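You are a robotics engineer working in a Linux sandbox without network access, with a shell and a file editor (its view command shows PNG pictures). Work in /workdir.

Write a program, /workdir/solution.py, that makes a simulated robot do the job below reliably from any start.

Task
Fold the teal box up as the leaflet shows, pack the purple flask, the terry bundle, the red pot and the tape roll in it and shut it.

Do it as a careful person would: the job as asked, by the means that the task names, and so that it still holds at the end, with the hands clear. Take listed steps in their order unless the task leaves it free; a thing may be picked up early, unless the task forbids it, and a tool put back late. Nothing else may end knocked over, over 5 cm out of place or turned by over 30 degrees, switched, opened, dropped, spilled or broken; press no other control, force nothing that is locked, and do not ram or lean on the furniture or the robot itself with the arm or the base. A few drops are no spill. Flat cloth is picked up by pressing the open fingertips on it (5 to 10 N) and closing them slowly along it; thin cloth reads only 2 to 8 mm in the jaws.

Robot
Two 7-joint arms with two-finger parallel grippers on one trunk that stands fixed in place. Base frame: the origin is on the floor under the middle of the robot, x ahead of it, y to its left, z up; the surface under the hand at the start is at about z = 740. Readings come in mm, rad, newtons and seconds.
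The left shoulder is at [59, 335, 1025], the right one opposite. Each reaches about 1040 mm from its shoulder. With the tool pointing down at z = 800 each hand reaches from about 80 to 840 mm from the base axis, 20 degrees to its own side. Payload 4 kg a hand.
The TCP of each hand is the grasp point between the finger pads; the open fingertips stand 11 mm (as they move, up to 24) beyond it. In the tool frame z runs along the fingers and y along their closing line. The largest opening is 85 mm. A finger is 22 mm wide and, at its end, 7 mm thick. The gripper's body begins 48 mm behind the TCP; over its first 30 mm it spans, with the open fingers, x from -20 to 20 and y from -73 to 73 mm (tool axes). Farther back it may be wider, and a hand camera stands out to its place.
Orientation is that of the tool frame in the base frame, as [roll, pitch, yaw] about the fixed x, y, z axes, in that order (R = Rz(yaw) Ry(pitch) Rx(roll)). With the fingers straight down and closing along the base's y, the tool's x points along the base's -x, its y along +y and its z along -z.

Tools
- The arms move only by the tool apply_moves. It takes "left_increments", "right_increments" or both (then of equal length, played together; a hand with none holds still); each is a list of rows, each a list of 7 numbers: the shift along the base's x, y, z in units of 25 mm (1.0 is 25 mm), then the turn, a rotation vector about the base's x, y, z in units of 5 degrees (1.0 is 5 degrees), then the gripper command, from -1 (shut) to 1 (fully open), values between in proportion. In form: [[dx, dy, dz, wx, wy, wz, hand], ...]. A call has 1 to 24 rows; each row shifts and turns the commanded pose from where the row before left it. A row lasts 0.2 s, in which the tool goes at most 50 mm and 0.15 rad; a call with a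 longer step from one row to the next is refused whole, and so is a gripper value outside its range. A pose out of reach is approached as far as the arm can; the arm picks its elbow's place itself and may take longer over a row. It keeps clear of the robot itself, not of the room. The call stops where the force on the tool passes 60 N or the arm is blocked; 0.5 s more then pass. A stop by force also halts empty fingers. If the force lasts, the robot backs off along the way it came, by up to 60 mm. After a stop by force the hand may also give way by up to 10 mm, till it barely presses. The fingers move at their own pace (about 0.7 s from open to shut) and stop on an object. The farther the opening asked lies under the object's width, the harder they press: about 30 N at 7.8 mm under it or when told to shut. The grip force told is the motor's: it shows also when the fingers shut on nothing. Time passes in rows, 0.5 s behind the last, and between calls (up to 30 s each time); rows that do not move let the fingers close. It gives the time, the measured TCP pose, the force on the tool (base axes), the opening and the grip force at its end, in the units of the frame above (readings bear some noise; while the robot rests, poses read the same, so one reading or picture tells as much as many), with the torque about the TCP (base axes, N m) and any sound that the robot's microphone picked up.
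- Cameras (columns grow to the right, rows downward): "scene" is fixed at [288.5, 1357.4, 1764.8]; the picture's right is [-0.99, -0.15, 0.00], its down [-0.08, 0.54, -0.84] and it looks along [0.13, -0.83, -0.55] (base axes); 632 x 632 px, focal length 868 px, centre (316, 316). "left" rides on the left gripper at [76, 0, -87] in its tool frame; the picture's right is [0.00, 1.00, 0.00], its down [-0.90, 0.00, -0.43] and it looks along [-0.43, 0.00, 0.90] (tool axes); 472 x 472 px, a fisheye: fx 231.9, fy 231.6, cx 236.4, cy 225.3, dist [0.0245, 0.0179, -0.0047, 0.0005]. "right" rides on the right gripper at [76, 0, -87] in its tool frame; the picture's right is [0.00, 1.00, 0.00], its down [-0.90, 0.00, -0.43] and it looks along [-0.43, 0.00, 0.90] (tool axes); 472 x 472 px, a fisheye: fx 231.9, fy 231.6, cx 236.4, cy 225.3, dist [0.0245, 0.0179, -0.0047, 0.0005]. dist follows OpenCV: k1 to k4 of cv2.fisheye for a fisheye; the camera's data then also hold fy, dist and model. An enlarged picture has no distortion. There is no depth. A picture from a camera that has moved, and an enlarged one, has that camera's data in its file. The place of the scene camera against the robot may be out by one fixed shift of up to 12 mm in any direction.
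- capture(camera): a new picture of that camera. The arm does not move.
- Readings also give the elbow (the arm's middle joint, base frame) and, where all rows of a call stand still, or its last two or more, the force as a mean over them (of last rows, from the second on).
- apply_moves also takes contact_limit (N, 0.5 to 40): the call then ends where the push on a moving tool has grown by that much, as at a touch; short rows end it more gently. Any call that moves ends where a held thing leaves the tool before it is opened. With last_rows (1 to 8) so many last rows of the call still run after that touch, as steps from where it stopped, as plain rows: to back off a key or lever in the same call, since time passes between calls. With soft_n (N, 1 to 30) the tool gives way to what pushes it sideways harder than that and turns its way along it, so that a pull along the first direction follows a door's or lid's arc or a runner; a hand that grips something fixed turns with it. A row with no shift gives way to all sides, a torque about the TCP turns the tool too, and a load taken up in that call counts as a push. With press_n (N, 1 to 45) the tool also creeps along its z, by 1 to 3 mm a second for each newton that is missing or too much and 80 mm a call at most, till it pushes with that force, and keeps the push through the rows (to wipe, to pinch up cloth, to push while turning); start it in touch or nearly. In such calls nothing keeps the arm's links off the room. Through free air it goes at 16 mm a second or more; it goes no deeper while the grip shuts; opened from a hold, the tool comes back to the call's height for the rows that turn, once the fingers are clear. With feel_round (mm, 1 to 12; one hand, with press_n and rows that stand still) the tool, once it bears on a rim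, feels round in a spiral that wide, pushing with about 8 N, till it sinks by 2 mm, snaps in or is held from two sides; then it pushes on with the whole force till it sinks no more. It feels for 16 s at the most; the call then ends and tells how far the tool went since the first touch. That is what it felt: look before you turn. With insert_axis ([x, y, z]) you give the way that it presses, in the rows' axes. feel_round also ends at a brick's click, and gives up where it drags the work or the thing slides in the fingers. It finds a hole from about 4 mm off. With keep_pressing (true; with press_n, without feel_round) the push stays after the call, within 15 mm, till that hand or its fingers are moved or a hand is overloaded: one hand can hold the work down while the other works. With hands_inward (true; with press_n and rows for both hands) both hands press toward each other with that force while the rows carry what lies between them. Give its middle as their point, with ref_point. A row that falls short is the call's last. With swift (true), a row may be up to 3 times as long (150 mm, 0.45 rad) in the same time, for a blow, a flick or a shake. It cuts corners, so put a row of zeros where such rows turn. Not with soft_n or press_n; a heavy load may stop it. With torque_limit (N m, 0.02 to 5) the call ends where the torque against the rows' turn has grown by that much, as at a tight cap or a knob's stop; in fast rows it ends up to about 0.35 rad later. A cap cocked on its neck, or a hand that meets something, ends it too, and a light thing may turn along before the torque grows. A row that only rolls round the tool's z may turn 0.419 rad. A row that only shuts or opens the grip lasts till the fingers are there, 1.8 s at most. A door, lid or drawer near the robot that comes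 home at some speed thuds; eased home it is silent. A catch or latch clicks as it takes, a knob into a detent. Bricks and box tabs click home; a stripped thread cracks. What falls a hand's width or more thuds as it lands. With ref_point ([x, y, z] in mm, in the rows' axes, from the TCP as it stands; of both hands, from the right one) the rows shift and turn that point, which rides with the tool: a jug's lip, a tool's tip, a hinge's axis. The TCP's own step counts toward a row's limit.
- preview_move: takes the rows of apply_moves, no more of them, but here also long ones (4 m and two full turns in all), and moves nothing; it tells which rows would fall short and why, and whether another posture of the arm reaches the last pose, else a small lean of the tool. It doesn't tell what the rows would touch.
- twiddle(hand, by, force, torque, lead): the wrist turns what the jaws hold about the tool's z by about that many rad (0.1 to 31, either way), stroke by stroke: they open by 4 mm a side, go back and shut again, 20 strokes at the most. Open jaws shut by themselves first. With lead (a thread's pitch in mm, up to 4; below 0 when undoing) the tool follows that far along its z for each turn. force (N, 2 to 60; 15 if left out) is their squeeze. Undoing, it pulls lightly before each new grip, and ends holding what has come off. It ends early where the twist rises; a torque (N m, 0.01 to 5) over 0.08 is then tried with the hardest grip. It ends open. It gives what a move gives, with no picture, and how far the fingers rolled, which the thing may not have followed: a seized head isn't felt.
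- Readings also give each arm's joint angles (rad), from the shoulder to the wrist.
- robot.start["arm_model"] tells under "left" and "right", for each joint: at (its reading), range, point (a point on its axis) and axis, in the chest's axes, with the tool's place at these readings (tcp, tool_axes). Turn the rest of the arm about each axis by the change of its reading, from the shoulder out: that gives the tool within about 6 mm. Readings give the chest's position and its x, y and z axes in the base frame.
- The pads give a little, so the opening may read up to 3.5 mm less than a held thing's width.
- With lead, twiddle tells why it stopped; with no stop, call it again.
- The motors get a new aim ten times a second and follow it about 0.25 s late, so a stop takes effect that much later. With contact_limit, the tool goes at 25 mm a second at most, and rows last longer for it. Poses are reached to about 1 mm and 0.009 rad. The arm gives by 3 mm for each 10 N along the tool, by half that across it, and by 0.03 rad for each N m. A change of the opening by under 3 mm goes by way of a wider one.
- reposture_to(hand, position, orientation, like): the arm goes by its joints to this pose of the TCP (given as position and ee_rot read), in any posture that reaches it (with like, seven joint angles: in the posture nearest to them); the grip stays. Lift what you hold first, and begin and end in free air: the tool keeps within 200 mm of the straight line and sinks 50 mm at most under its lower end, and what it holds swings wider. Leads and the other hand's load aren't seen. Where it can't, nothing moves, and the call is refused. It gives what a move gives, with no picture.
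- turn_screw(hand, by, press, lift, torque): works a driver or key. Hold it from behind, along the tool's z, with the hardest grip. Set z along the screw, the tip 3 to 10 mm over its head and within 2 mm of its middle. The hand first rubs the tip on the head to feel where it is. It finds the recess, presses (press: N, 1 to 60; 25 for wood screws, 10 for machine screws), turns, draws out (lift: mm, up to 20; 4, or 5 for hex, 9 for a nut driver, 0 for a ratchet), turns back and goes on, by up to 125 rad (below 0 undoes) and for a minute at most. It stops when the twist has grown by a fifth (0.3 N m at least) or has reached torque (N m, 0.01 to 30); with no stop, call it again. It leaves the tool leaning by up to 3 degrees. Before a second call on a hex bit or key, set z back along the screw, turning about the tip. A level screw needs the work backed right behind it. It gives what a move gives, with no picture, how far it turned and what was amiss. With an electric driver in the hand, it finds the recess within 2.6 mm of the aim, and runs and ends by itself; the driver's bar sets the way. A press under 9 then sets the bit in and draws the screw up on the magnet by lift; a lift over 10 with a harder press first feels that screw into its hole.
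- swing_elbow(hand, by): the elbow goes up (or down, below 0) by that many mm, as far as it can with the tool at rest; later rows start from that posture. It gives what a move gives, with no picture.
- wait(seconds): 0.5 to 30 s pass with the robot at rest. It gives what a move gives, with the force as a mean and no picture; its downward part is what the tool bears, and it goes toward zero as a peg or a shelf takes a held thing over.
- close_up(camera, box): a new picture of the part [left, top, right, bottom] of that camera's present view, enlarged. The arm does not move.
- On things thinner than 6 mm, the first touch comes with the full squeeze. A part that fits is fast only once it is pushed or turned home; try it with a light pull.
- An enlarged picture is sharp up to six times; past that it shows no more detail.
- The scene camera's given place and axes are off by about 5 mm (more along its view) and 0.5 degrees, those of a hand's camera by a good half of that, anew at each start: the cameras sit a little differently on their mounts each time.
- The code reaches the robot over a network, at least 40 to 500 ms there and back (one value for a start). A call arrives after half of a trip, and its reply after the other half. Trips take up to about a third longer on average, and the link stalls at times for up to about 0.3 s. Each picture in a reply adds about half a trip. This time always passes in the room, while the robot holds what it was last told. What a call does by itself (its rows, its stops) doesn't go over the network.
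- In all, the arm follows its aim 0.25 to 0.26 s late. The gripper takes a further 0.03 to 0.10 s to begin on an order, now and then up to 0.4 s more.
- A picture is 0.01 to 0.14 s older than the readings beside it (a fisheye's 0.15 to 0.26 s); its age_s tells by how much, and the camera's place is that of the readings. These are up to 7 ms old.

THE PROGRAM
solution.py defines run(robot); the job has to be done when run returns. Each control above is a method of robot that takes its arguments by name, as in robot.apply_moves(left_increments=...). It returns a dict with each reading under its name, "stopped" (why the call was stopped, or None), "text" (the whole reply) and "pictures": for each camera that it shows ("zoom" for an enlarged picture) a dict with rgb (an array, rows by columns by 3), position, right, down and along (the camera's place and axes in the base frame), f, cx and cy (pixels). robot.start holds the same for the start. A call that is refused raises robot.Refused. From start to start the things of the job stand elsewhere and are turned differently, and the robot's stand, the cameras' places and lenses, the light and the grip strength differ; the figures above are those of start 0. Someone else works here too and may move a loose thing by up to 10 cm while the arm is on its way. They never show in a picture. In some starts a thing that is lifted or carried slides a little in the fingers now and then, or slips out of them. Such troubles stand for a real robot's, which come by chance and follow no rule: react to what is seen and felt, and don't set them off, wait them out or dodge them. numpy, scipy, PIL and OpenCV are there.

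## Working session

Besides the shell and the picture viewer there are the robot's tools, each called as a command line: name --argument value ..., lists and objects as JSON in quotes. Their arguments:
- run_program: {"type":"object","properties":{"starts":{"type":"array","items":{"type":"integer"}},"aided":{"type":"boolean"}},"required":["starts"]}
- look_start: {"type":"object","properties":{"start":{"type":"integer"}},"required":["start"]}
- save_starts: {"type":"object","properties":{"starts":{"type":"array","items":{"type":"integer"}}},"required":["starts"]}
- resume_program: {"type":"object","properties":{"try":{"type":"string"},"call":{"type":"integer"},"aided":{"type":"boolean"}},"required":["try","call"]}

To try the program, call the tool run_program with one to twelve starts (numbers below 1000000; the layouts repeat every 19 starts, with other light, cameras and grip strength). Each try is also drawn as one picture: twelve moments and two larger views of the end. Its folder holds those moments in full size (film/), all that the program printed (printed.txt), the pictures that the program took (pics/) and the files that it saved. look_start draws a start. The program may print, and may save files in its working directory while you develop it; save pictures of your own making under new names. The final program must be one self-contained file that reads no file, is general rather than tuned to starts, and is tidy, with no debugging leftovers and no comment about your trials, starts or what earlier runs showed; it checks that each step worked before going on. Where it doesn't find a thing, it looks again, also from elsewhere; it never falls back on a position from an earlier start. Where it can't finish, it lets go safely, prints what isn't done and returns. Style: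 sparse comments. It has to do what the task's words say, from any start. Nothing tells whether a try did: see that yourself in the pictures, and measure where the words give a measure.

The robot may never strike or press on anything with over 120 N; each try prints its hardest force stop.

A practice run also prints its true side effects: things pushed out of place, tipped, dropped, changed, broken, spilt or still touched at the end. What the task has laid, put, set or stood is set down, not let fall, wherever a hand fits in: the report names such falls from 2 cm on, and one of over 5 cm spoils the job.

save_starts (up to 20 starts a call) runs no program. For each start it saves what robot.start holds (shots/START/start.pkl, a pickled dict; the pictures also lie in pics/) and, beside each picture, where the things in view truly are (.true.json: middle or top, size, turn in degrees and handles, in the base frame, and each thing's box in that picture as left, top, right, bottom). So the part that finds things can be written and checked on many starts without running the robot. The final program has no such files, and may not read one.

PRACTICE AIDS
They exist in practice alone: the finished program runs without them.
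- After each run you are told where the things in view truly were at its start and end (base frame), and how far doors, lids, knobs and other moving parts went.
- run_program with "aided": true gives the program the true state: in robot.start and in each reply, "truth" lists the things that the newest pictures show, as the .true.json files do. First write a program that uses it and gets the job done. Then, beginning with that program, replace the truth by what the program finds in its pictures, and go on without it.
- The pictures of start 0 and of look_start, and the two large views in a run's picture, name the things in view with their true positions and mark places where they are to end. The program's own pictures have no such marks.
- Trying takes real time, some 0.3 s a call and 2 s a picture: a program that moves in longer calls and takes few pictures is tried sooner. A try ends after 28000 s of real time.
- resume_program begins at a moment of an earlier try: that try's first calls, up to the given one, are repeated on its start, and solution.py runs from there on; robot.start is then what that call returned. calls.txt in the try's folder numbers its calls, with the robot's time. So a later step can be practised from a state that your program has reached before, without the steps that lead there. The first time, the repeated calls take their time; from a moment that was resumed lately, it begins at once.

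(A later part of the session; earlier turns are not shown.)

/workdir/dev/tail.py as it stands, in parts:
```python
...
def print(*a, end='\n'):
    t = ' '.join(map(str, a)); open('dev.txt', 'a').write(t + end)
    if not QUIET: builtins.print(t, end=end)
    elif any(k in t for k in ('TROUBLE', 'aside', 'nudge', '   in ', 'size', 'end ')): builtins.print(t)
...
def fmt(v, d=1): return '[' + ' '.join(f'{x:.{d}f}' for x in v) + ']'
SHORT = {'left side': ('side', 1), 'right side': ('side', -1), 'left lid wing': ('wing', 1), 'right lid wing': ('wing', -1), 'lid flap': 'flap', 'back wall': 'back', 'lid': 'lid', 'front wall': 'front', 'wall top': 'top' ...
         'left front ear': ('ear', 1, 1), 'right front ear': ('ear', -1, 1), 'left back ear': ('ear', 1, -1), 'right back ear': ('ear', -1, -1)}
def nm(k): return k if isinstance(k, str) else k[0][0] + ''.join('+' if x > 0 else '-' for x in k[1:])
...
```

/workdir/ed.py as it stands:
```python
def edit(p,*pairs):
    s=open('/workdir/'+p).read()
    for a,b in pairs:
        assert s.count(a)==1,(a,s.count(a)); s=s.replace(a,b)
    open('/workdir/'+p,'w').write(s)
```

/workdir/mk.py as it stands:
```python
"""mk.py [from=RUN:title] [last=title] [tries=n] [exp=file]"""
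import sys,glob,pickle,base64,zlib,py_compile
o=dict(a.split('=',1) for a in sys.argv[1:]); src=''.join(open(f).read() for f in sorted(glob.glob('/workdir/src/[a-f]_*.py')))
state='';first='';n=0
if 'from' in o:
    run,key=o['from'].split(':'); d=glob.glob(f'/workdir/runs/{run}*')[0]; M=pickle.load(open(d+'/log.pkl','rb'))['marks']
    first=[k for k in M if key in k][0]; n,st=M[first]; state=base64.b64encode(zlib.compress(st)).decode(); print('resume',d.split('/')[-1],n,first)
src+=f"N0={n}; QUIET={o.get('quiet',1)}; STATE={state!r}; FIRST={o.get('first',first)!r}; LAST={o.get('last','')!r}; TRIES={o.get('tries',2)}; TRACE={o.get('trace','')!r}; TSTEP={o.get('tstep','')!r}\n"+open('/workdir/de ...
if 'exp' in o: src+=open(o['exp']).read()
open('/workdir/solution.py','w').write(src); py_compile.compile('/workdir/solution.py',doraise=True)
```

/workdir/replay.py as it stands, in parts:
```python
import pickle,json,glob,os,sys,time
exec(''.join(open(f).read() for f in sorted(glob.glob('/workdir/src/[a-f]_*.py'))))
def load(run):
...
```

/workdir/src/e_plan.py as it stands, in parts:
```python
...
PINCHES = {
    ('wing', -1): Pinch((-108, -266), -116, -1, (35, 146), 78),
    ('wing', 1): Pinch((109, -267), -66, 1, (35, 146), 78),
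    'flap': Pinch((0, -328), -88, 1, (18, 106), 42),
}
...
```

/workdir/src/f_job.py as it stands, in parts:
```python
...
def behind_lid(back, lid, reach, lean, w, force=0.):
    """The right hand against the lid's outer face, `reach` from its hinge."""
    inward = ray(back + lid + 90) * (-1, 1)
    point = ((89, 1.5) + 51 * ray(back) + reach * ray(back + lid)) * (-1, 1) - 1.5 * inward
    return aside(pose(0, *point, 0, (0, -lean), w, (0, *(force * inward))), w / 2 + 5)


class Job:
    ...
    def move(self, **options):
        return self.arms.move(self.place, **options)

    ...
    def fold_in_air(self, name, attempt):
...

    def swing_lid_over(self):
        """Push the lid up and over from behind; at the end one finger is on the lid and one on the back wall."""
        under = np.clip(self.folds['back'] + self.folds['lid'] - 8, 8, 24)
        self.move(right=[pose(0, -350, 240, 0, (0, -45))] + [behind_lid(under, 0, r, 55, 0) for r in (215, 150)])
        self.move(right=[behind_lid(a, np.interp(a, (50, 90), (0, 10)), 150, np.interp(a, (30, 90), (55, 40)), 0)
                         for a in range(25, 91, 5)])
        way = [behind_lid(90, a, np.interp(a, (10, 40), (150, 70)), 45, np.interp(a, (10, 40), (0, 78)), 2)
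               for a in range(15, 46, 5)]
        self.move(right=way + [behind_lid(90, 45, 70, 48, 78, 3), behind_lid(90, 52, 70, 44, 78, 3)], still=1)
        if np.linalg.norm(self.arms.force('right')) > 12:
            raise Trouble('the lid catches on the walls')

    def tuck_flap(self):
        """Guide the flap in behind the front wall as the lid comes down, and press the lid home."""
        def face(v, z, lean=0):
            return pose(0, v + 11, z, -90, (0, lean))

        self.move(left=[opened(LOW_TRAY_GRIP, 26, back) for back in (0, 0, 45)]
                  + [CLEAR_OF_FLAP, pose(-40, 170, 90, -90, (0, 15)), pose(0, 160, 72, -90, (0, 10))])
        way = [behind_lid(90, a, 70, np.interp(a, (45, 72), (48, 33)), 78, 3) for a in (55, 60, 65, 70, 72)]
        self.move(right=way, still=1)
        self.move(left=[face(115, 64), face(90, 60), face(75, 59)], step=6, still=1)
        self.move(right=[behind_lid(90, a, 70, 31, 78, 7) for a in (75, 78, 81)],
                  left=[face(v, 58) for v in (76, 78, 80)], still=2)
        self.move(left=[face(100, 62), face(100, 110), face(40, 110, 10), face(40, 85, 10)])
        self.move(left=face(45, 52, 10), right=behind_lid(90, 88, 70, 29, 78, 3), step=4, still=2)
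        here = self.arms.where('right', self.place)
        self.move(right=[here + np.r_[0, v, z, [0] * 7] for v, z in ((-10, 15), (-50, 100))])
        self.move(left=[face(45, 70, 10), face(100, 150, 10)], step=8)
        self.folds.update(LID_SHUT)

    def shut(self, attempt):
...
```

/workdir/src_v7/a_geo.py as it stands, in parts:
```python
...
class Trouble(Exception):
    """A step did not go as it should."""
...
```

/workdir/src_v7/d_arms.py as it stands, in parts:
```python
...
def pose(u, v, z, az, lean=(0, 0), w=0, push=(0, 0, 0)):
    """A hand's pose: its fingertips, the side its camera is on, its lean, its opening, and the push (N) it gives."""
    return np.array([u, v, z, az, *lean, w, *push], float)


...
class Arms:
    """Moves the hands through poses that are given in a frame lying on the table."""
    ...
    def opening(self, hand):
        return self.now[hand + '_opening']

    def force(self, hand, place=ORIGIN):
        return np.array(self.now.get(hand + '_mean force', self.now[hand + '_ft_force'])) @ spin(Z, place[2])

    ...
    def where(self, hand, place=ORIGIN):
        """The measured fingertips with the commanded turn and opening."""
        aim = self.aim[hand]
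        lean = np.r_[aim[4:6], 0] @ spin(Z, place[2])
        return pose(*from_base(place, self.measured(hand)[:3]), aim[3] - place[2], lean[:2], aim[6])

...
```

resume_program --try "071_start307" --call 471 --aided true

```text
start 307: the program ran to its end; ended at 1064 s after 49 calls; force stops 0; side effects: kit box front is still touched; kit box inner is still touched; kit box lid is still touched; picture: runs/072_start307/film.png
truly, at the start (base frame, mm): teal box middle [550.0, -269.0, 741.0], turned 138.0 degrees; purple flask middle [682.0, 113.0, 753.0], turned 28.0 degrees; teal box inside top [549.0, -270.0, 743.0], turned 138.0 degrees; terry bundle middle [544.0, 75.0, 754.0], turned 12.0 degrees; red pot middle [562.0, -18.0, 752.0], turned 38.0 degrees; tape roll middle [432.0, 130.0, 749.0], turned -147.0 degrees; teal box right side middle [468.0, -196.0, 741.0], turned to 0.0 degrees (shut 90.0, open 0.0); teal box right back ear middle [392.0, -280.0, 741.0], turned to 0.0 degrees (shut 90.0, open 0.0); teal box back wall middle [473.0, -354.0, 741.0], turned to -0.0 degrees (shut 90.0, open 0.0); teal box right front ear middle [545.0, -110.0, 741.0], turned to -0.0 degrees (shut 90.0, open 0.0); teal box front wall middle [627.0, -184.0, 741.0], turned to -0.0 degrees (shut 90.0, open 0.0); teal box left side middle [631.0, -343.0, 741.0], turned to -0.0 degrees (shut 90.0, open 0.0); teal box left back ear middle [554.0, -427.0, 741.0], turned to 0.0 degrees (shut 90.0, open 0.0); teal box wall top middle [646.0, -162.0, 741.0], turned to -0.0 degrees (shut 90.0, open 0.0); teal box right lid wing middle [323.0, -371.0, 741.0], turned to 0.0 degrees (shut 90.0, open 0.0); teal box lid middle [399.0, -436.0, 741.0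], turned to -0.0 degrees (shut 90.0, open 0.0)
truly, at the end (base frame, mm): teal box middle [479.0, -104.0, 741.0], turned 169.0 degrees; teal box right front ear middle [441.0, -9.0, 768.0], turned to 90.0 degrees (shut 90.0, open 0.0); teal box back wall middle [461.0, -191.0, 767.0], turned to 90.7 degrees (shut 90.0, open 0.0); teal box lid middle [472.0, -136.0, 856.0], turned to 40.7 degrees (shut 90.0, open 0.0); teal box wall top middle [496.0, -20.0, 793.0], turned to 81.1 degrees (shut 90.0, open 0.0); teal box front wall middle [496.0, -17.0, 767.0], turned to 90.5 degrees (shut 90.0, open 0.0); teal box right back ear middle [407.0, -174.0, 768.0], turned to 94.6 degrees (shut 90.0, open 0.0); teal box left back ear middle [517.0, -196.0, 767.0], turned to 94.7 degrees (shut 90.0, open 0.0); teal box right side middle [396.0, -87.0, 767.0], turned to 88.8 degrees (shut 90.0, open 0.0); teal box right lid wing middle [394.0, -103.0, 845.0], turned to 79.3 degrees (shut 90.0, open 0.0); teal box left lid wing middle [555.0, -135.0, 845.0], turned to 85.5 degrees (shut 90.0, open 0.0); teal box left side middle [562.0, -120.0, 767.0], turned to 88.9 degrees (shut 90.0, open 0.0); teal box lid flap middle [487.0, -61.0, 917.0], turned to 53.0 degrees (shut 90.0, open 0.0); leaflet middle [877.0, -351.0, 873.0], turned -96.0 degrees
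truly, parts that move: teal box right side turns from 90 (shut) to 0 (open) degrees: 0 at the start, -0.1 to 146.5 on the way, 88.8 at the end; teal box right back ear turns from 90 (shut) to 0 (open) degrees: 0 at the start, -27.9 to 165.6 on the way, 94.6 at the end; teal box back wall turns from 90 (shut) to 0 (open) degrees: -0 at the start, -0.2 to 90.7 on the way, 90.7 at the end; teal box right front ear turns from 90 (shut) to 0 (open) degrees: -0 at the start, -27.9 to 162.8 on the way, 90 at the end; teal box front wall turns from 90 (shut) to 0 (open) degrees: -0 at the start, -0 to 90.5 on the way, 90.5 at the end; teal box left side turns from 90 (shut) to 0 (open) degrees: -0 at the start, -0 to 145.9 on the way, 88.9 at the end; teal box left back ear turns from 90 (shut) to 0 (open) degrees: 0 at the start, -27 to 167.6 on the way, 94.7 at the end; teal box wall top turns from 90 (shut) to 0 (open) degrees: -0 at the start, -0.3 to 97.9 on the way, 81.1 at the end
up 484 back=90 lid=10 w-=83 w+=86 s-=89 s+=89 e--=90 e+-=90 R [0 -66 197] F [1 0 -0] 0.0 tilt 0
15 488 back=90 lid=15 w-=83 w+=86 s-=89 s+=89 e--=90 e+-=90 R [0 -61 177] F [0 -1 0] 12.9 tilt 0
20 492 back=90 lid=20 w-=83 w+=86 s-=89 s+=89 e--=90 e+-=90 R [-1 -59 156] F [-0 -1 1] 25.3 tilt 0
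25 496 back=90 lid=24 w-=83 w+=86 s-=89 s+=89 e--=90 e+-=90 R [-1 -60 137] F [0 -1 2] 38.9 tilt 0
30 500 back=90 lid=29 w-=83 w+=86 s-=89 s+=89 e--=90 e+-=90 R [-1 -63 115] F [0 -0 0] 52.3 tilt 0
35 504 back=90 lid=34 w-=83 w+=86 s-=89 s+=89 e--=90 e+-=90 R [-1 -70 94] F [-0 -0 1] 64.8 tilt 0
40 508 back=90 lid=38 w-=83 w+=86 s-=89 s+=89 e--=90 e+-=90 R [-1 -77 76] F [-1 -0 2] 78.5 tilt 0
45 512 back=90 lid=40 w-=82 w+=86 s-=89 s+=89 e--=90 e+-=90 R [-1 -73 73] F [-1 -4 5] 78.9 tilt 0
45 516 back=90 lid=41 w-=81 w+=86 s-=89 s+=89 e--=90 e+-=90 R [-1 -71 71] F [-1 -5 6] 79.1 tilt 0
52 520 back=91 lid=41 w-=79 w+=86 s-=89 s+=89 e--=94 e+-=94 R [-0 -69 71] F [-0 -9 16] 81.8 tilt 0
end 520 1062.7
```

```bash
cd /workdir && cat > dev/x_wing.py <<'EOF'
def show(job,tag,cams=('scene','right')):
    job.robot.new={}
    for c in cams: job.robot.capture(camera=c)
    T=job.robot.new
    builtins.print(tag,job.robot.n,' '.join(f"{nm(SHORT[n])}={T[n]['now']:.1f}" for n in ('back wall','lid','right lid wing','left lid wing','lid flap') if n in T),'R',fmt(job.arms.where('right',job.place)[:3],0),'F',fmt(job.arms.force('right',job.place),0),job.arms.opening('right'), 'tilt',T.get('teal box',{}).get('tilt'))
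def experiment(job):
    w0=Arms.wait
    def wait(s,t):
        w0(s,WAIT if t==12 else t)
        if t==12: show(job,'held',('scene','left'))
    Arms.wait=wait
    for su,(pt,fold) in ((-1,NEAR),(1,FAR)):
        k=('wing',su); PINCHES[k]=PINCHES[k]._replace(point=pt,folded=(35,fold))
        job.fold_in_air(k,0); show(job,f'est {job.folds[k]:.1f}')
    job.fold_in_air('flap',0); show(job,'flap'); w0(job.arms,30); w0(job.arms,30); show(job,'later')
WAIT=12; NEAR=((-113,-266),153); FAR=((114,-267),153)
EOF
python3 mk.py from='071_start315:near wing' exp=dev/x_wing.py
```

```text
resume 071_start315 207 fold the near wing
```

resume_program --try "071_start315" --call 207 --aided true

```text
start 315: the program ran to its end; ended at 643 s after 76 calls; force stops 0; side effects: kit box front is still touched; kit box inner is still touched; picture: runs/073_start315/film.png
truly, at the start (base frame, mm): teal box middle [541.0, -89.0, 741.0], turned 161.0 degrees; purple flask middle [488.0, 136.0, 753.0], turned 100.0 degrees; teal box inside top [540.0, -90.0, 743.0], turned 161.0 degrees; terry bundle middle [354.0, 205.0, 754.0], turned -90.0 degrees; red pot middle [579.0, 208.0, 752.0], turned -47.0 degrees; tape roll middle [672.0, 198.0, 749.0], turned -126.0 degrees; teal box right side middle [437.0, -53.0, 741.0], turned to 0.0 degrees (shut 90.0, open 0.0); teal box right back ear middle [401.0, -162.0, 741.0], turned to 0.0 degrees (shut 90.0, open 0.0); teal box back wall middle [504.0, -197.0, 741.0], turned to -0.0 degrees (shut 90.0, open 0.0); teal box right front ear middle [474.0, 55.0, 741.0], turned to -0.0 degrees (shut 90.0, open 0.0); teal box front wall middle [578.0, 20.0, 741.0], turned to -0.0 degrees (shut 90.0, open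 0.0); teal box inner wall middle [597.0, 74.0, 741.0], turned to -0.0 degrees (shut 90.0, open 0.0); teal box wall top middle [587.0, 47.0, 741.0], turned to -0.0 degrees (shut 90.0, open 0.0); teal box right lid wing middle [374.0, -272.0, 741.0], turned to 0.0 degrees (shut 90.0, open 0.0); teal box left side middle [645.0, -124.0, 741.0], turned to 0.0 degrees (shut 90.0, open 0.0); teal box lid middle [469.0, -301.0, 741.0], turned to 0.0 degrees (shut 90.0, open 0.0)
truly, at the end (base frame, mm): teal box middle [442.0, -109.0, 742.0], turned 172.0 degrees; purple flask middle [480.0, 138.0, 753.0], turned 85.0 degrees; teal box inside top [441.0, -111.0, 743.0], turned 172.0 degrees; terry bundle middle [354.0, 205.0, 754.0], turned -90.0 degrees; red pot middle [579.0, 208.0, 752.0], turned -47.0 degrees; tape roll middle [672.0, 198.0, 749.0], turned -126.0 degrees; teal box wall top middle [453.0, -24.0, 794.0], turned to 80.8 degrees (shut 90.0, open 0.0); teal box inner wall middle [453.0, -27.0, 769.0], turned to 99.6 degrees (shut 90.0, open 0.0); teal box front wall middle [454.0, -21.0, 768.0], turned to 89.6 degrees (shut 90.0, open 0.0); teal box right front ear middle [399.0, -17.0, 769.0], turned to 89.6 degrees (shut 90.0, open 0.0); teal box left front ear middle [508.0, -32.0, 769.0], turned to 89.6 degrees (shut 90.0, open 0.0); teal box right side middle [358.0, -98.0, 768.0], turned to 88.8 degrees (shut 90.0, open 0.0); teal box left side middle [525.0, -121.0, 768.0], turned to 88.8 degrees (shut 90.0, open 0.0); teal box lid flap middle [402.0, -394.0, 858.0], turned to 58.8 degrees (shut 90.0, open 0.0); teal box right back ear middle [374.0, -188.0, 768.0], turned to 86.5 degrees (shut 90.0, open 0.0); teal box left back ear middle [485.0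, -203.0, 768.0], turned to 87.1 degrees (shut 90.0, open 0.0)
truly, parts that move: teal box right side turns from 90 (shut) to 0 (open) degrees: 0 at the start, 0 to 145.7 on the way, 88.8 at the end; teal box right back ear turns from 90 (shut) to 0 (open) degrees: 0 at the start, -26.5 to 164.5 on the way, 86.5 at the end; teal box back wall turns from 90 (shut) to 0 (open) degrees: -0 at the start, -0.2 to 29.5 on the way, 29.3 at the end; teal box right front ear turns from 90 (shut) to 0 (open) degrees: -0 at the start, -26.5 to 166.4 on the way, 89.6 at the end; teal box front wall turns from 90 (shut) to 0 (open) degrees: -0 at the start, -0 to 90.6 on the way, 89.6 at the end; teal box inner wall turns from 90 (shut) to 0 (open) degrees: -0 at the start, -0 to 109.1 on the way, 99.6 at the end; teal box wall top turns from 90 (shut) to 0 (open) degrees: -0 at the start, -0.3 to 98.1 on the way, 80.8 at the end; teal box right lid wing turns from 90 (shut) to 0 (open) degrees: 0 at the start, 0 to 149.8 on the way, 89.3 at the end
held 218 lid=3.3 w-=149.8 flap=-43.8 R [-49 -227 115] F [-2 -4 2] 3.9 tilt 1
est 89.3 225 flap=-23.1 R [-51 -329 249] F [0 -0 0] 50.4 tilt 0
held 254 lid=3.3 w+=149.1 flap=-45.9 R [49 -226 115] F [1 -2 1] 3.7 tilt 1
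est 85.7 261 flap=-24.6 R [-50 -330 250] F [0 -0 -0] 50.2 tilt 0
held 272 lid=4.0 w-=89.3 w+=89.0 flap=105.7 R [1 -286 84] F [0 -1 1] 2.8 tilt 0
flap 279 flap=58.8 R [-49 -329 247] F [0 0 -0] 50.8 tilt 0
later 283 flap=58.8 R [-50 -329 247] F [0 0 0] 50.8 tilt 0
end 283 642.9
```

```bash
cd /workdir && python3 - <<'EOF'
from ed import edit
edit('src/e_plan.py',("(-108, -266), -116, -1, (35, 146), 78)","(-113, -266), -116, -1, (35, 152), 84)"),("(109, -267), -66, 1, (35, 146), 78)","(114, -267), -66, 1, (35, 152), 81)"))
EOF
grep -n "Pinch((" src/e_plan.py; cat t21.py | head -40; echo ----; cat t22.py | head -40
```

```text
33:    ('wing', -1): Pinch((-113, -266), -116, -1, (35, 152), 84),
34:    ('wing', 1): Pinch((114, -267), -66, 1, (35, 152), 81),
35:    'flap': Pinch((0, -328), -88, 1, (18, 106), 42),
from replay import *
import glob,pickle,os
np.set_printoptions(precision=0,suppress=True,linewidth=200)
f={**{('side',s):90 for s in(-1,1)},**{('ear',a,b):90 for a in(-1,1) for b in(-1,1)},**FRONT_LATCHED}
seen=set()
for d in sorted(glob.glob('runs/0[3-9]*'))[::-1]:
    if not os.path.exists(d+'/log.pkl'): continue
    k=int(d.split('start')[1])%19
    M=pickle.load(open(d+'/log.pkl','rb'))['marks']
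    key=[m for m in M if 'purple' in m]
    if k in seen or not key: continue
    seen.add(k)
    s=pickle.loads(M[key[0]][1]); p=s['place']; R=Room(**s['room']); o=f"{k:2d} e{R.edge:.0f} {p}"
    p=np.array([R.edge+140,-100,-4.])
    for st in AFTER_LATCH:
        F=f if st=='back wall' else s['folds'] if st=='lid' else {**f,'back':31}
        if R.margin(st,p[None],F)[0]<0: p=R.best_place(st,p,F,{}); o+=f' | {p}'
        else: o+=' | -'
        o+=f' {R.margin(st,p[None],F)[0]:.0f} n{(R.margin(st,PLACES,F)>8).sum()}'
    print(o)
----
from replay import *
import glob,pickle,os
np.set_printoptions(precision=0,suppress=True,linewidth=200)
seen=set(); ys=[]
for d in sorted(glob.glob('runs/0[3-9]*'))[::-1]:
    if not os.path.exists(d+'/log.pkl'): continue
    k=int(d.split('start')[1])%19
    M=pickle.load(open(d+'/log.pkl','rb'))['marks']
    if 'fold the front wall' not in M or 'raise the back wall' not in M: continue
    s=pickle.loads(M['fold the front wall'][1]); p=s['place']; R=Room(**s['room']); q=pickle.loads(M['raise the back wall'][1])['place']
    ys.append(tuple(np.int32(to_base(q,TAB_PRESS[:3])[:2]).tolist()))
    if k in seen: continue
    seen.add(k); st='front wall'; F=s['folds']; g=R.best_place(st,p,F,s['things'])
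    print(f"{k:2d} e{R.edge:.0f} {p} m{R.margin(st,p[None],F)[0]:.0f} was {q} best {g} m{R.margin(st,g[None],F)[0]:.0f} n{(R.margin(st,PLACES,F)>8).sum()}")
print(sorted(set(ys),key=lambda a:-a[1])[:16])
```

```bash
cd /workdir && timeout 500 python3 t21.py; sed -n 80,156p src/e_plan.py
```

```text
11 e301 [ 440. -112.   -8.] | - 27 n4032 | [ 422. -178.   -8.] 11 n1501 | [ 428. -144.  -12.] 15 n1391 | - 16 n4408 | - 16 n1181
 7 e199 [ 388. -141.   -8.] | - 27 n4659 | [ 386. -161.   -4.] 11 n1090 | [ 386. -110.   -4.] 12 n1393 | - 27 n5086 | - 17 n1223
 4 e250 [ 395. -111.   -4.] | - 27 n4250 | [ 392. -161.   -4.] 12 n1334 | [ 386. -110.   -4.] 13 n1384 | - 27 n4647 | - 16 n1090
 3 e349 [ 477. -108.  -12.] | - 27 n3023 | - 2 n1317 | [494. -93. -12.] 12 n1032 | - 34 n3335 | - 15 n931
 0 e298 [ 418. -128.   -8.] | - 27 n2869 | [ 416. -178.   -8.] 10 n990 | [ 422. -144.  -12.] 13 n996 | - 13 n3666 | - 13 n1114
16 e298 [ 417. -130.   -8.] | - 27 n3916 | [ 416. -178.   -8.] 10 n1516 | [ 422. -144.  -12.] 13 n1398 | - 13 n4457 | - 13 n1187
10 e250 [ 384. -115.   -4.] | - 27 n3872 | [ 386. -161.   -4.] 10 n1136 | [ 386. -110.   -4.] 14 n1266 | - 27 n4433 | - 17 n1113
 6 e250 [ 387. -113.   -4.] | - 27 n3028 | [ 386. -161.   -4.] 11 n765 | [ 386. -110.   -4.] 13 n734 | - 27 n3725 | - 17 n892
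 2 e298 [ 442. -110.   -8.] | - 27 n3157 | [ 416. -178.   -8.] 10 n1146 | [ 422. -144.  -12.] 13 n1137 | - 13 n4052 | - 13 n1186
18 e298 [ 417. -130.   -8.] | - 27 n3235 | [ 416. -178.   -8.] 11 n1238 | [ 422. -144.  -12.] 13 n1160 | - 13 n3730 | - 13 n978
 9 e349 [ 478. -111.  -12.] | - 27 n3022 | - 0 n1290 | [488. -93. -12.] 15 n1044 | - 28 n3330 | - 12 n930
17 e250 [ 393. -110.   -4.] | - 27 n4566 | [ 392. -161.   -4.] 12 n1466 | [ 386. -110.   -4.] 14 n1475 | - 27 n4951 | - 15 n1193
 8 e349 [ 478. -109.  -11.] | - 27 n2938 | - 3 n1307 | [488. -93. -12.] 14 n1004 | - 28 n3279 | - 12 n929
 5 e250 [ 387. -110.   -4.] | - 27 n2135 | [ 392. -161.   -4.] 12 n506 | [ 386. -110.   -4.] 13 n451 | - 27 n2442 | - 17 n545
 1 e298 [ 415. -128.   -8.] | - 27 n3565 | [ 416. -178.   -8.] 11 n1436 | [ 422. -144.  -12.] 13 n1271 | - 13 n4333 | - 13 n1188
15 e346 [ 471. -113.  -12.] | - 27 n3059 | [ 500. -110.   -4.] 15 n1288 | [494. -93. -12.] 13 n1057 | - 37 n3366 | - 16 n935
14 e298 [411. -92.  -4.] | - 27 n4069 | [ 416. -178.   -8.] 10 n1524 | [ 422. -144.  -12.] 13 n1397 | - 13 n4452 | - 13 n1185
12 e298 [ 416. -125.   -8.] | - 27 n3984 | [ 416. -178.   -8.] 10 n1521 | [ 422. -144.  -12.] 13 n1354 | - 13 n4381 | - 13 n1161
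13 e199 [ 396. -114.   -4.] | - 27 n4082 | [ 386. -161.   -4.] 10 n885 | [ 386. -110.   -4.] 13 n1115 | - 27 n4345 | - 16 n928
    """Centres and radius of the discs that cover a thing."""
    length, width = THINGS[name][:2]
    if length == width:
        return np.array([place[:2]]), width / 2
    return place[:2] + np.outer([-1, 0, 1], ray(place[2])) * (length - width + 8) / 2, width / 2 + 4


def crowding(step, places, name, spot):
    """The gap between a thing and the ground that a step needs."""
    zones = ((160, -385, 160), (82, 0, 230)) if step in BEFORE_LATCH else ((160, -385, -140), (105, -140, 125))
    centres, radius = discs(name, spot)
    local = (centres @ [1, 1j] - places[:, :1] - 1j * places[:, 1:2]) * np.exp(-1j * np.radians(places[:, 2:]))
    gaps = [np.hypot(np.maximum(abs(local.real) - half, 0), local.imag - np.clip(local.imag, back, front))
            for half, back, front in zones]
    return np.min(gaps, axis=(0, 2)) - radius


class Room:
    """The table's near edge, the leaflet and the shoulders, and the margins that they leave."""

    def __init__(self, edge, leaflet, shoulder):
        self.edge, self.leaflet, self.shoulder = edge, leaflet, shoulder

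    def leaflet_gap(self, points):
        middle, angle, half = self.leaflet
        flat = points[..., :2] - middle
        before = .72 * (points[..., 2] - TABLE) - flat @ ray(angle)
        return np.maximum(before, abs(flat @ ray(angle + 90)) - half - 5).min(-1)

    def stretch(self, hand, places, p):
        """The wrist's distance from the shoulder, the least bend that it needs, and how far it is ahead."""
        wrist, tip = carry(places, [p[:3] - WRIST_BEHIND_TIP * tool_axes(p)[:, 2], p[:3]]).swapaxes(0, 1)
        arm = wrist - self.shoulder[hand]
        length = np.linalg.norm(arm, axis=1)
        cosines = np.clip([(arm * (tip - wrist)).sum(1) / WRIST_BEHIND_TIP,
                           (FOREARM ** 2 + length ** 2 - UPPER_ARM ** 2) / (2 * FOREARM)] / length, -1, 1)
        return length, np.degrees(np.arccos(cosines[0]) - np.arccos(cosines[1])), arm[:, 0]

    def pose_margin(self, hand, places, p):
        length, bend, ahead = self.stretch(hand, places, p)
        gap = self.leaflet_gap(carry(places, hand_points(p)))
        return np.min([718 - length, length - 256, 2 * (108 - bend), ahead + 10, gap - 5], axis=0)

    def margin(self, step, places, folds):
        card = card_points(ORIGIN, folds, 4)
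        resting = [(-84, 89, 0), (-84, -89, 0)] + [(-55, -300, 0)] * (step in BEFORE_LATCH)
        margins = [self.pose_margin(hand, places, p) for hand, p in STEP_POSES[step]]
        margins.append(self.leaflet_gap(carry(places, card - TABLE * Z)) - 8)
        margins.append(carry(places, resting)[..., 0].min(1) - self.edge - 10)
        if step in SIDES:
            # The fingers must come down clearly on the table or clearly off it.
            rim = carry(places, SIDES[step].finger(SIDES[step].width - 6, 0)[:3])[:, 0, 0]
            margins.append(abs(rim - self.edge) - 13)
        if step == 'front wall':
            # Any farther to the left, the arms meet.
            margins.append(15 - carry(places, TAB_PRESS[:3])[:, 0, 1])
        if step in AFTER_LATCH:
            # Turned any farther, the right wrist runs out of roll.
            margins.append(3 * (5 - places[:, 2]))
        return np.min(margins, axis=0)

    def best_place(self, step, place, folds, things):
        """Where this step, and if possible the following ones, has most room."""
        group = BEFORE_LATCH if step in BEFORE_LATCH else AFTER_LATCH
        cost = -4 * np.minimum(self.margin(step, PLACES, folds), 10)
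        for later in group[group.index(step):]:
            cost -= 1.5 * np.clip(self.margin(later, PLACES, folds), -12, 12)
            if later in SIDES:
                cost += .06 * np.maximum(self.stretch('left', PLACES, SIDES[later].holder)[0] - 560, 0)
        for name, spot in things.items():
            cost += 25 * (crowding(step, PLACES, name, spot) < 14)
        cost += .02 * np.hypot(*(PLACES[:, :2] - place[:2]).T)
        cost += .1 * abs(PLACES[:, 2] - place[2]) + .15 * abs(PLACES[:, 2] + 4)
        return PLACES[cost.argmin()]
```

```bash
cd /workdir && sed "s#/workdir/src/#/workdir/src_v7/#" replay.py > /tmp/replay_old.py && sed "s/from replay import/import sys; sys.path.insert(0,'\/tmp'); from replay_old import/" t21.py > /tmp/t21o.py && timeout 500 python3 /tmp/t21o.py | head -8
```

```text
11 e301 [ 440. -112.   -8.] | - 27 n4032 | [ 422. -178.   -8.] 14 n1596 | [ 440. -110.   -8.] 12 n1619 | - 33 n4408 | - 13 n1181
 7 e199 [ 388. -141.   -8.] | - 27 n4659 | [ 386. -161.   -4.] 12 n1163 | [ 386. -110.   -4.] 14 n1726 | - 27 n5086 | - 17 n1223
 4 e250 [ 395. -111.   -4.] | - 27 n4250 | [ 386. -161.   -4.] 11 n1416 | [ 386. -110.   -4.] 15 n1663 | - 27 n4647 | - 16 n1090
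 3 e349 [ 477. -108.  -12.] | - 27 n3023 | - 6 n1405 | [494. -93. -12.] 14 n1173 | - 34 n3335 | - 15 n931
 0 e298 [ 418. -128.   -8.] | - 27 n2869 | [ 416. -178.   -8.] 12 n1043 | [ 416. -127.   -8.] 12 n1215 | - 12 n3666 | - 12 n1114
16 e298 [ 417. -130.   -8.] | - 27 n3916 | [ 416. -178.   -8.] 12 n1607 | [ 416. -127.   -8.] 12 n1622 | - 12 n4457 | - 12 n1187
10 e250 [ 384. -115.   -4.] | - 27 n3872 | [ 386. -161.   -4.] 11 n1200 | [ 386. -110.   -4.] 15 n1551 | - 27 n4433 | - 17 n1113
 6 e250 [ 387. -113.   -4.] | - 27 n3028 | [ 386. -161.   -4.] 12 n812 | [ 386. -110.   -4.] 14 n1021 | - 27 n3725 | - 17 n892
```

```bash
cd /workdir && grep -n "def swing_lid_over" -A 14 src/f_job.py && python3 - <<'EOF'
from ed import edit
s=open('src/f_job.py').read()
a=s.index('    def swing_lid_over(self):'); b=s.index('    def tuck_flap(self):')
new='''    def swing_lid_over(self):
        """Push the lid up and over from behind, ending with one finger on it and one behind the back wall."""
        back, lid = self.folds['back'], self.folds['lid']
        if lid < 28:
            way = [behind_lid(np.clip(back + lid - 8, 8, 24), 0, reach, 55, 0) for reach in (215, 150)]
            way += [behind_lid(a, np.interp(a, (50, 90), (0, 10)), 150, np.interp(a, (30, 90), (55, 40)), 0)
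                    for a in range(25, 91, 5)]
            way += [behind_lid(90, a, np.interp(a, (10, 40), (150, 70)), 45, np.interp(a, (10, 40), (0, 78)), 2)
                    for a in range(15, 46, 5)]
        else:
            # Pushed high up, a lid that is bent already would land its wings on the ears.
            way = [behind_lid(a, lid, 8, 55, 0) for a in np.linspace(back - 20, 90, 12)]
            way += [behind_lid(90, 42, 8 + .8 * w, 50, w, 2) for w in range(0, 79, 13)]
        way += [behind_lid(90, 45, 70, 48, 78, 3), behind_lid(90, 52, 70, 44, 78, 3)]
        self.move(right=[pose(0, -350, 240, 0, (0, -45))] + way, still=1)
        if np.linalg.norm(self.arms.force('right')) > 12:
            raise Trouble('the lid catches on the walls')

'''
open('src/f_job.py','w').write(s[:a]+new+s[b:])
EOF
cat > dev/x_shut.py <<'EOF'
def show(job,tag,cams=('scene','left')):
    job.robot.new={}
    for c in cams: job.robot.capture(camera=c)
    T=job.robot.new
    builtins.print(tag,job.robot.n,' '.join(f"{nm(SHORT[n])}={T[n]['now']:.0f}" for n in ('back wall','lid','right lid wing','left lid wing','lid flap') if n in T),'R',fmt(job.arms.where('right',job.place)[:3],0),'F',fmt(job.arms.force('right',job.place),0),job.arms.opening('right'), 'tilt',T.get('teal box',{}).get('tilt'))
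def experiment(job):
    o=Job.swing_lid_over
    def sw(s):
        builtins.print('est',s.folds['back'],s.folds['lid'])
        try: o(s)
        finally: show(job,'swung')
    Job.swing_lid_over=sw
    job.disturbed=True
    job.shut(1); show(job,'done')
EOF
python3 mk.py from='071_start301:shut the lid again0' first=x exp=dev/x_shut.py
```

```text
712:    def swing_lid_over(self):
713-        """Push the lid up and over from behind; at the end one finger is on the lid and one on the back wall."""
714-        under = np.clip(self.folds['back'] + self.folds['lid'] - 8, 8, 24)
715-        self.move(right=[pose(0, -350, 240, 0, (0, -45))] + [behind_lid(under, 0, r, 55, 0) for r in (215, 150)])
716-        self.move(right=[behind_lid(a, np.interp(a, (50, 90), (0, 10)), 150, np.interp(a, (30, 90), (55, 40)), 0)
717-                         for a in range(25, 91, 5)])
718-        way = [behind_lid(90, a, np.interp(a, (10, 40), (150, 70)), 45, np.interp(a, (10, 40), (0, 78)), 2)
719-               for a in range(15, 46, 5)]
720-        self.move(right=way + [behind_lid(90, 45, 70, 48, 78, 3), behind_lid(90, 52, 70, 44, 78, 3)], still=1)
721-        if np.linalg.norm(self.arms.force('right')) > 12:
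722-            raise Trouble('the lid catches on the walls')
723-
724-    def tuck_flap(self):
725-        """Guide the flap in behind the front wall as the lid comes down, and press the lid home."""
726-        def face(v, z, lean=0):
resume 071_start301 411 shut the lid again0
```

resume_program --try "071_start301" --call 411 --aided true

```text
start 301: the program ran to its end; ended at 1039 s after 34 calls; force stops 0; side effects: none; picture: runs/074_start301/film.png
truly, at the start (base frame, mm): teal box middle [475.0, -133.0, 741.0], turned 162.0 degrees; purple flask middle [481.0, 163.0, 753.0], turned -53.0 degrees; teal box inside top [475.0, -135.0, 743.0], turned 162.0 degrees; terry bundle middle [360.0, 98.0, 754.0], turned -3.0 degrees; red pot middle [655.0, 31.0, 752.0], turned 46.0 degrees; tape roll middle [574.0, 193.0, 749.0], turned 5.0 degrees; teal box inner wall middle [528.0, 30.0, 741.0], turned to -0.0 degrees (shut 90.0, open 0.0); teal box right side middle [371.0, -100.0, 741.0], turned to 0.0 degrees (shut 90.0, open 0.0); teal box back wall middle [440.0, -243.0, 741.0], turned to -0.0 degrees (shut 90.0, open 0.0); teal box wall top middle [519.0, 3.0, 741.0], turned to -0.0 degrees (shut 90.0, open 0.0); teal box front wall middle [511.0, -24.0, 741.0], turned to -0.0 degrees (shut 90.0, open 0.0); teal box right back ear middle [336.0, -208.0, 741.0], turned to 0.0 degrees (shut 90.0, open 0.0); teal box right front ear middle [406.0, 10.0, 741.0], turned to -0.0 degrees (shut 90.0, open 0.0); teal box left side middle [580.0, -167.0, 741.0], turned to -0.0 degrees (shut 90.0, open 0.0); teal box left back ear middle [544.0, -276.0, 741.0], turned to 0.0 degrees (shut 90.0, open 0.0); teal box left front ear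 middle [615.0, -58.0, 741.0], turned to -0.0 degrees (shut 90.0, open 0.0)
truly, at the end (base frame, mm): teal box wall top middle [428.0, -40.0, 793.0], turned to 89.9 degrees (shut 90.0, open 0.0); teal box front wall middle [429.0, -37.0, 767.0], turned to 89.5 degrees (shut 90.0, open 0.0); teal box inner wall middle [428.0, -44.0, 767.0], turned to 90.6 degrees (shut 90.0, open 0.0); teal box lid flap middle [427.0, -47.0, 768.0], turned to 86.9 degrees (shut 90.0, open 0.0); teal box lid middle [416.0, -131.0, 791.0], turned to 91.8 degrees (shut 90.0, open 0.0); teal box right lid wing middle [337.0, -117.0, 771.0], turned to 87.9 degrees (shut 90.0, open 0.0); teal box right side middle [333.0, -114.0, 767.0], turned to 89.4 degrees (shut 90.0, open 0.0); teal box left lid wing middle [496.0, -139.0, 771.0], turned to 87.9 degrees (shut 90.0, open 0.0); teal box left side middle [500.0, -137.0, 767.0], turned to 89.4 degrees (shut 90.0, open 0.0); teal box back wall middle [405.0, -214.0, 767.0], turned to 89.5 degrees (shut 90.0, open 0.0)
truly, parts that move: teal box inner wall turns from 90 (shut) to 0 (open) degrees: -0 at the start, -1.6 to 109.6 on the way, 90.6 at the end; teal box right side turns from 90 (shut) to 0 (open) degrees: 0 at the start, 0 to 143 on the way, 89.4 at the end; teal box back wall turns from 90 (shut) to 0 (open) degrees: -0 at the start, -0.4 to 90.5 on the way, 89.5 at the end; teal box wall top turns from 90 (shut) to 0 (open) degrees: -0 at the start, -0.1 to 97.9 on the way, 89.9 at the end; teal box front wall turns from 90 (shut) to 0 (open) degrees: -0 at the start, -0 to 90.6 on the way, 89.5 at the end; teal box right back ear turns from 90 (shut) to 0 (open) degrees: 0 at the start, -19 to 164.7 on the way, 89.6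 at the end; teal box right front ear turns from 90 (shut) to 0 (open) degrees: -0 at the start, -19.1 to 165 on the way, 89.6 at the end; teal box left side turns from 90 (shut) to 0 (open) degrees: -0 at the start, -0 to 144.2 on the way, 89.4 at the end
est 49.952423710641725 38.424307606839285
swung 424 back=86 lid=58 w-=87 w+=87 R [0 -66 66] F [-0 -1 0] 78.5 tilt 0
done 445 back=90 lid=92 w-=88 w+=88 flap=87 R [78 -394 241] F [0 0 -0] 0.0 tilt None
end 445 1036.8
```

```bash
cd /workdir && rm -rf src_v7 && cp -r src src_v7 && sed -i "s/^SEED=3;.*/SEED=4; P={'look':0,'front wall':.5,'shut':1,'pack':.1,'flap':.5,'wing':.4,'back wall':.8,'side':.2,'ears':.2}/" dev/x_inject.py && python3 mk.py exp=dev/x_inject.py
```

```text
(no output)
```

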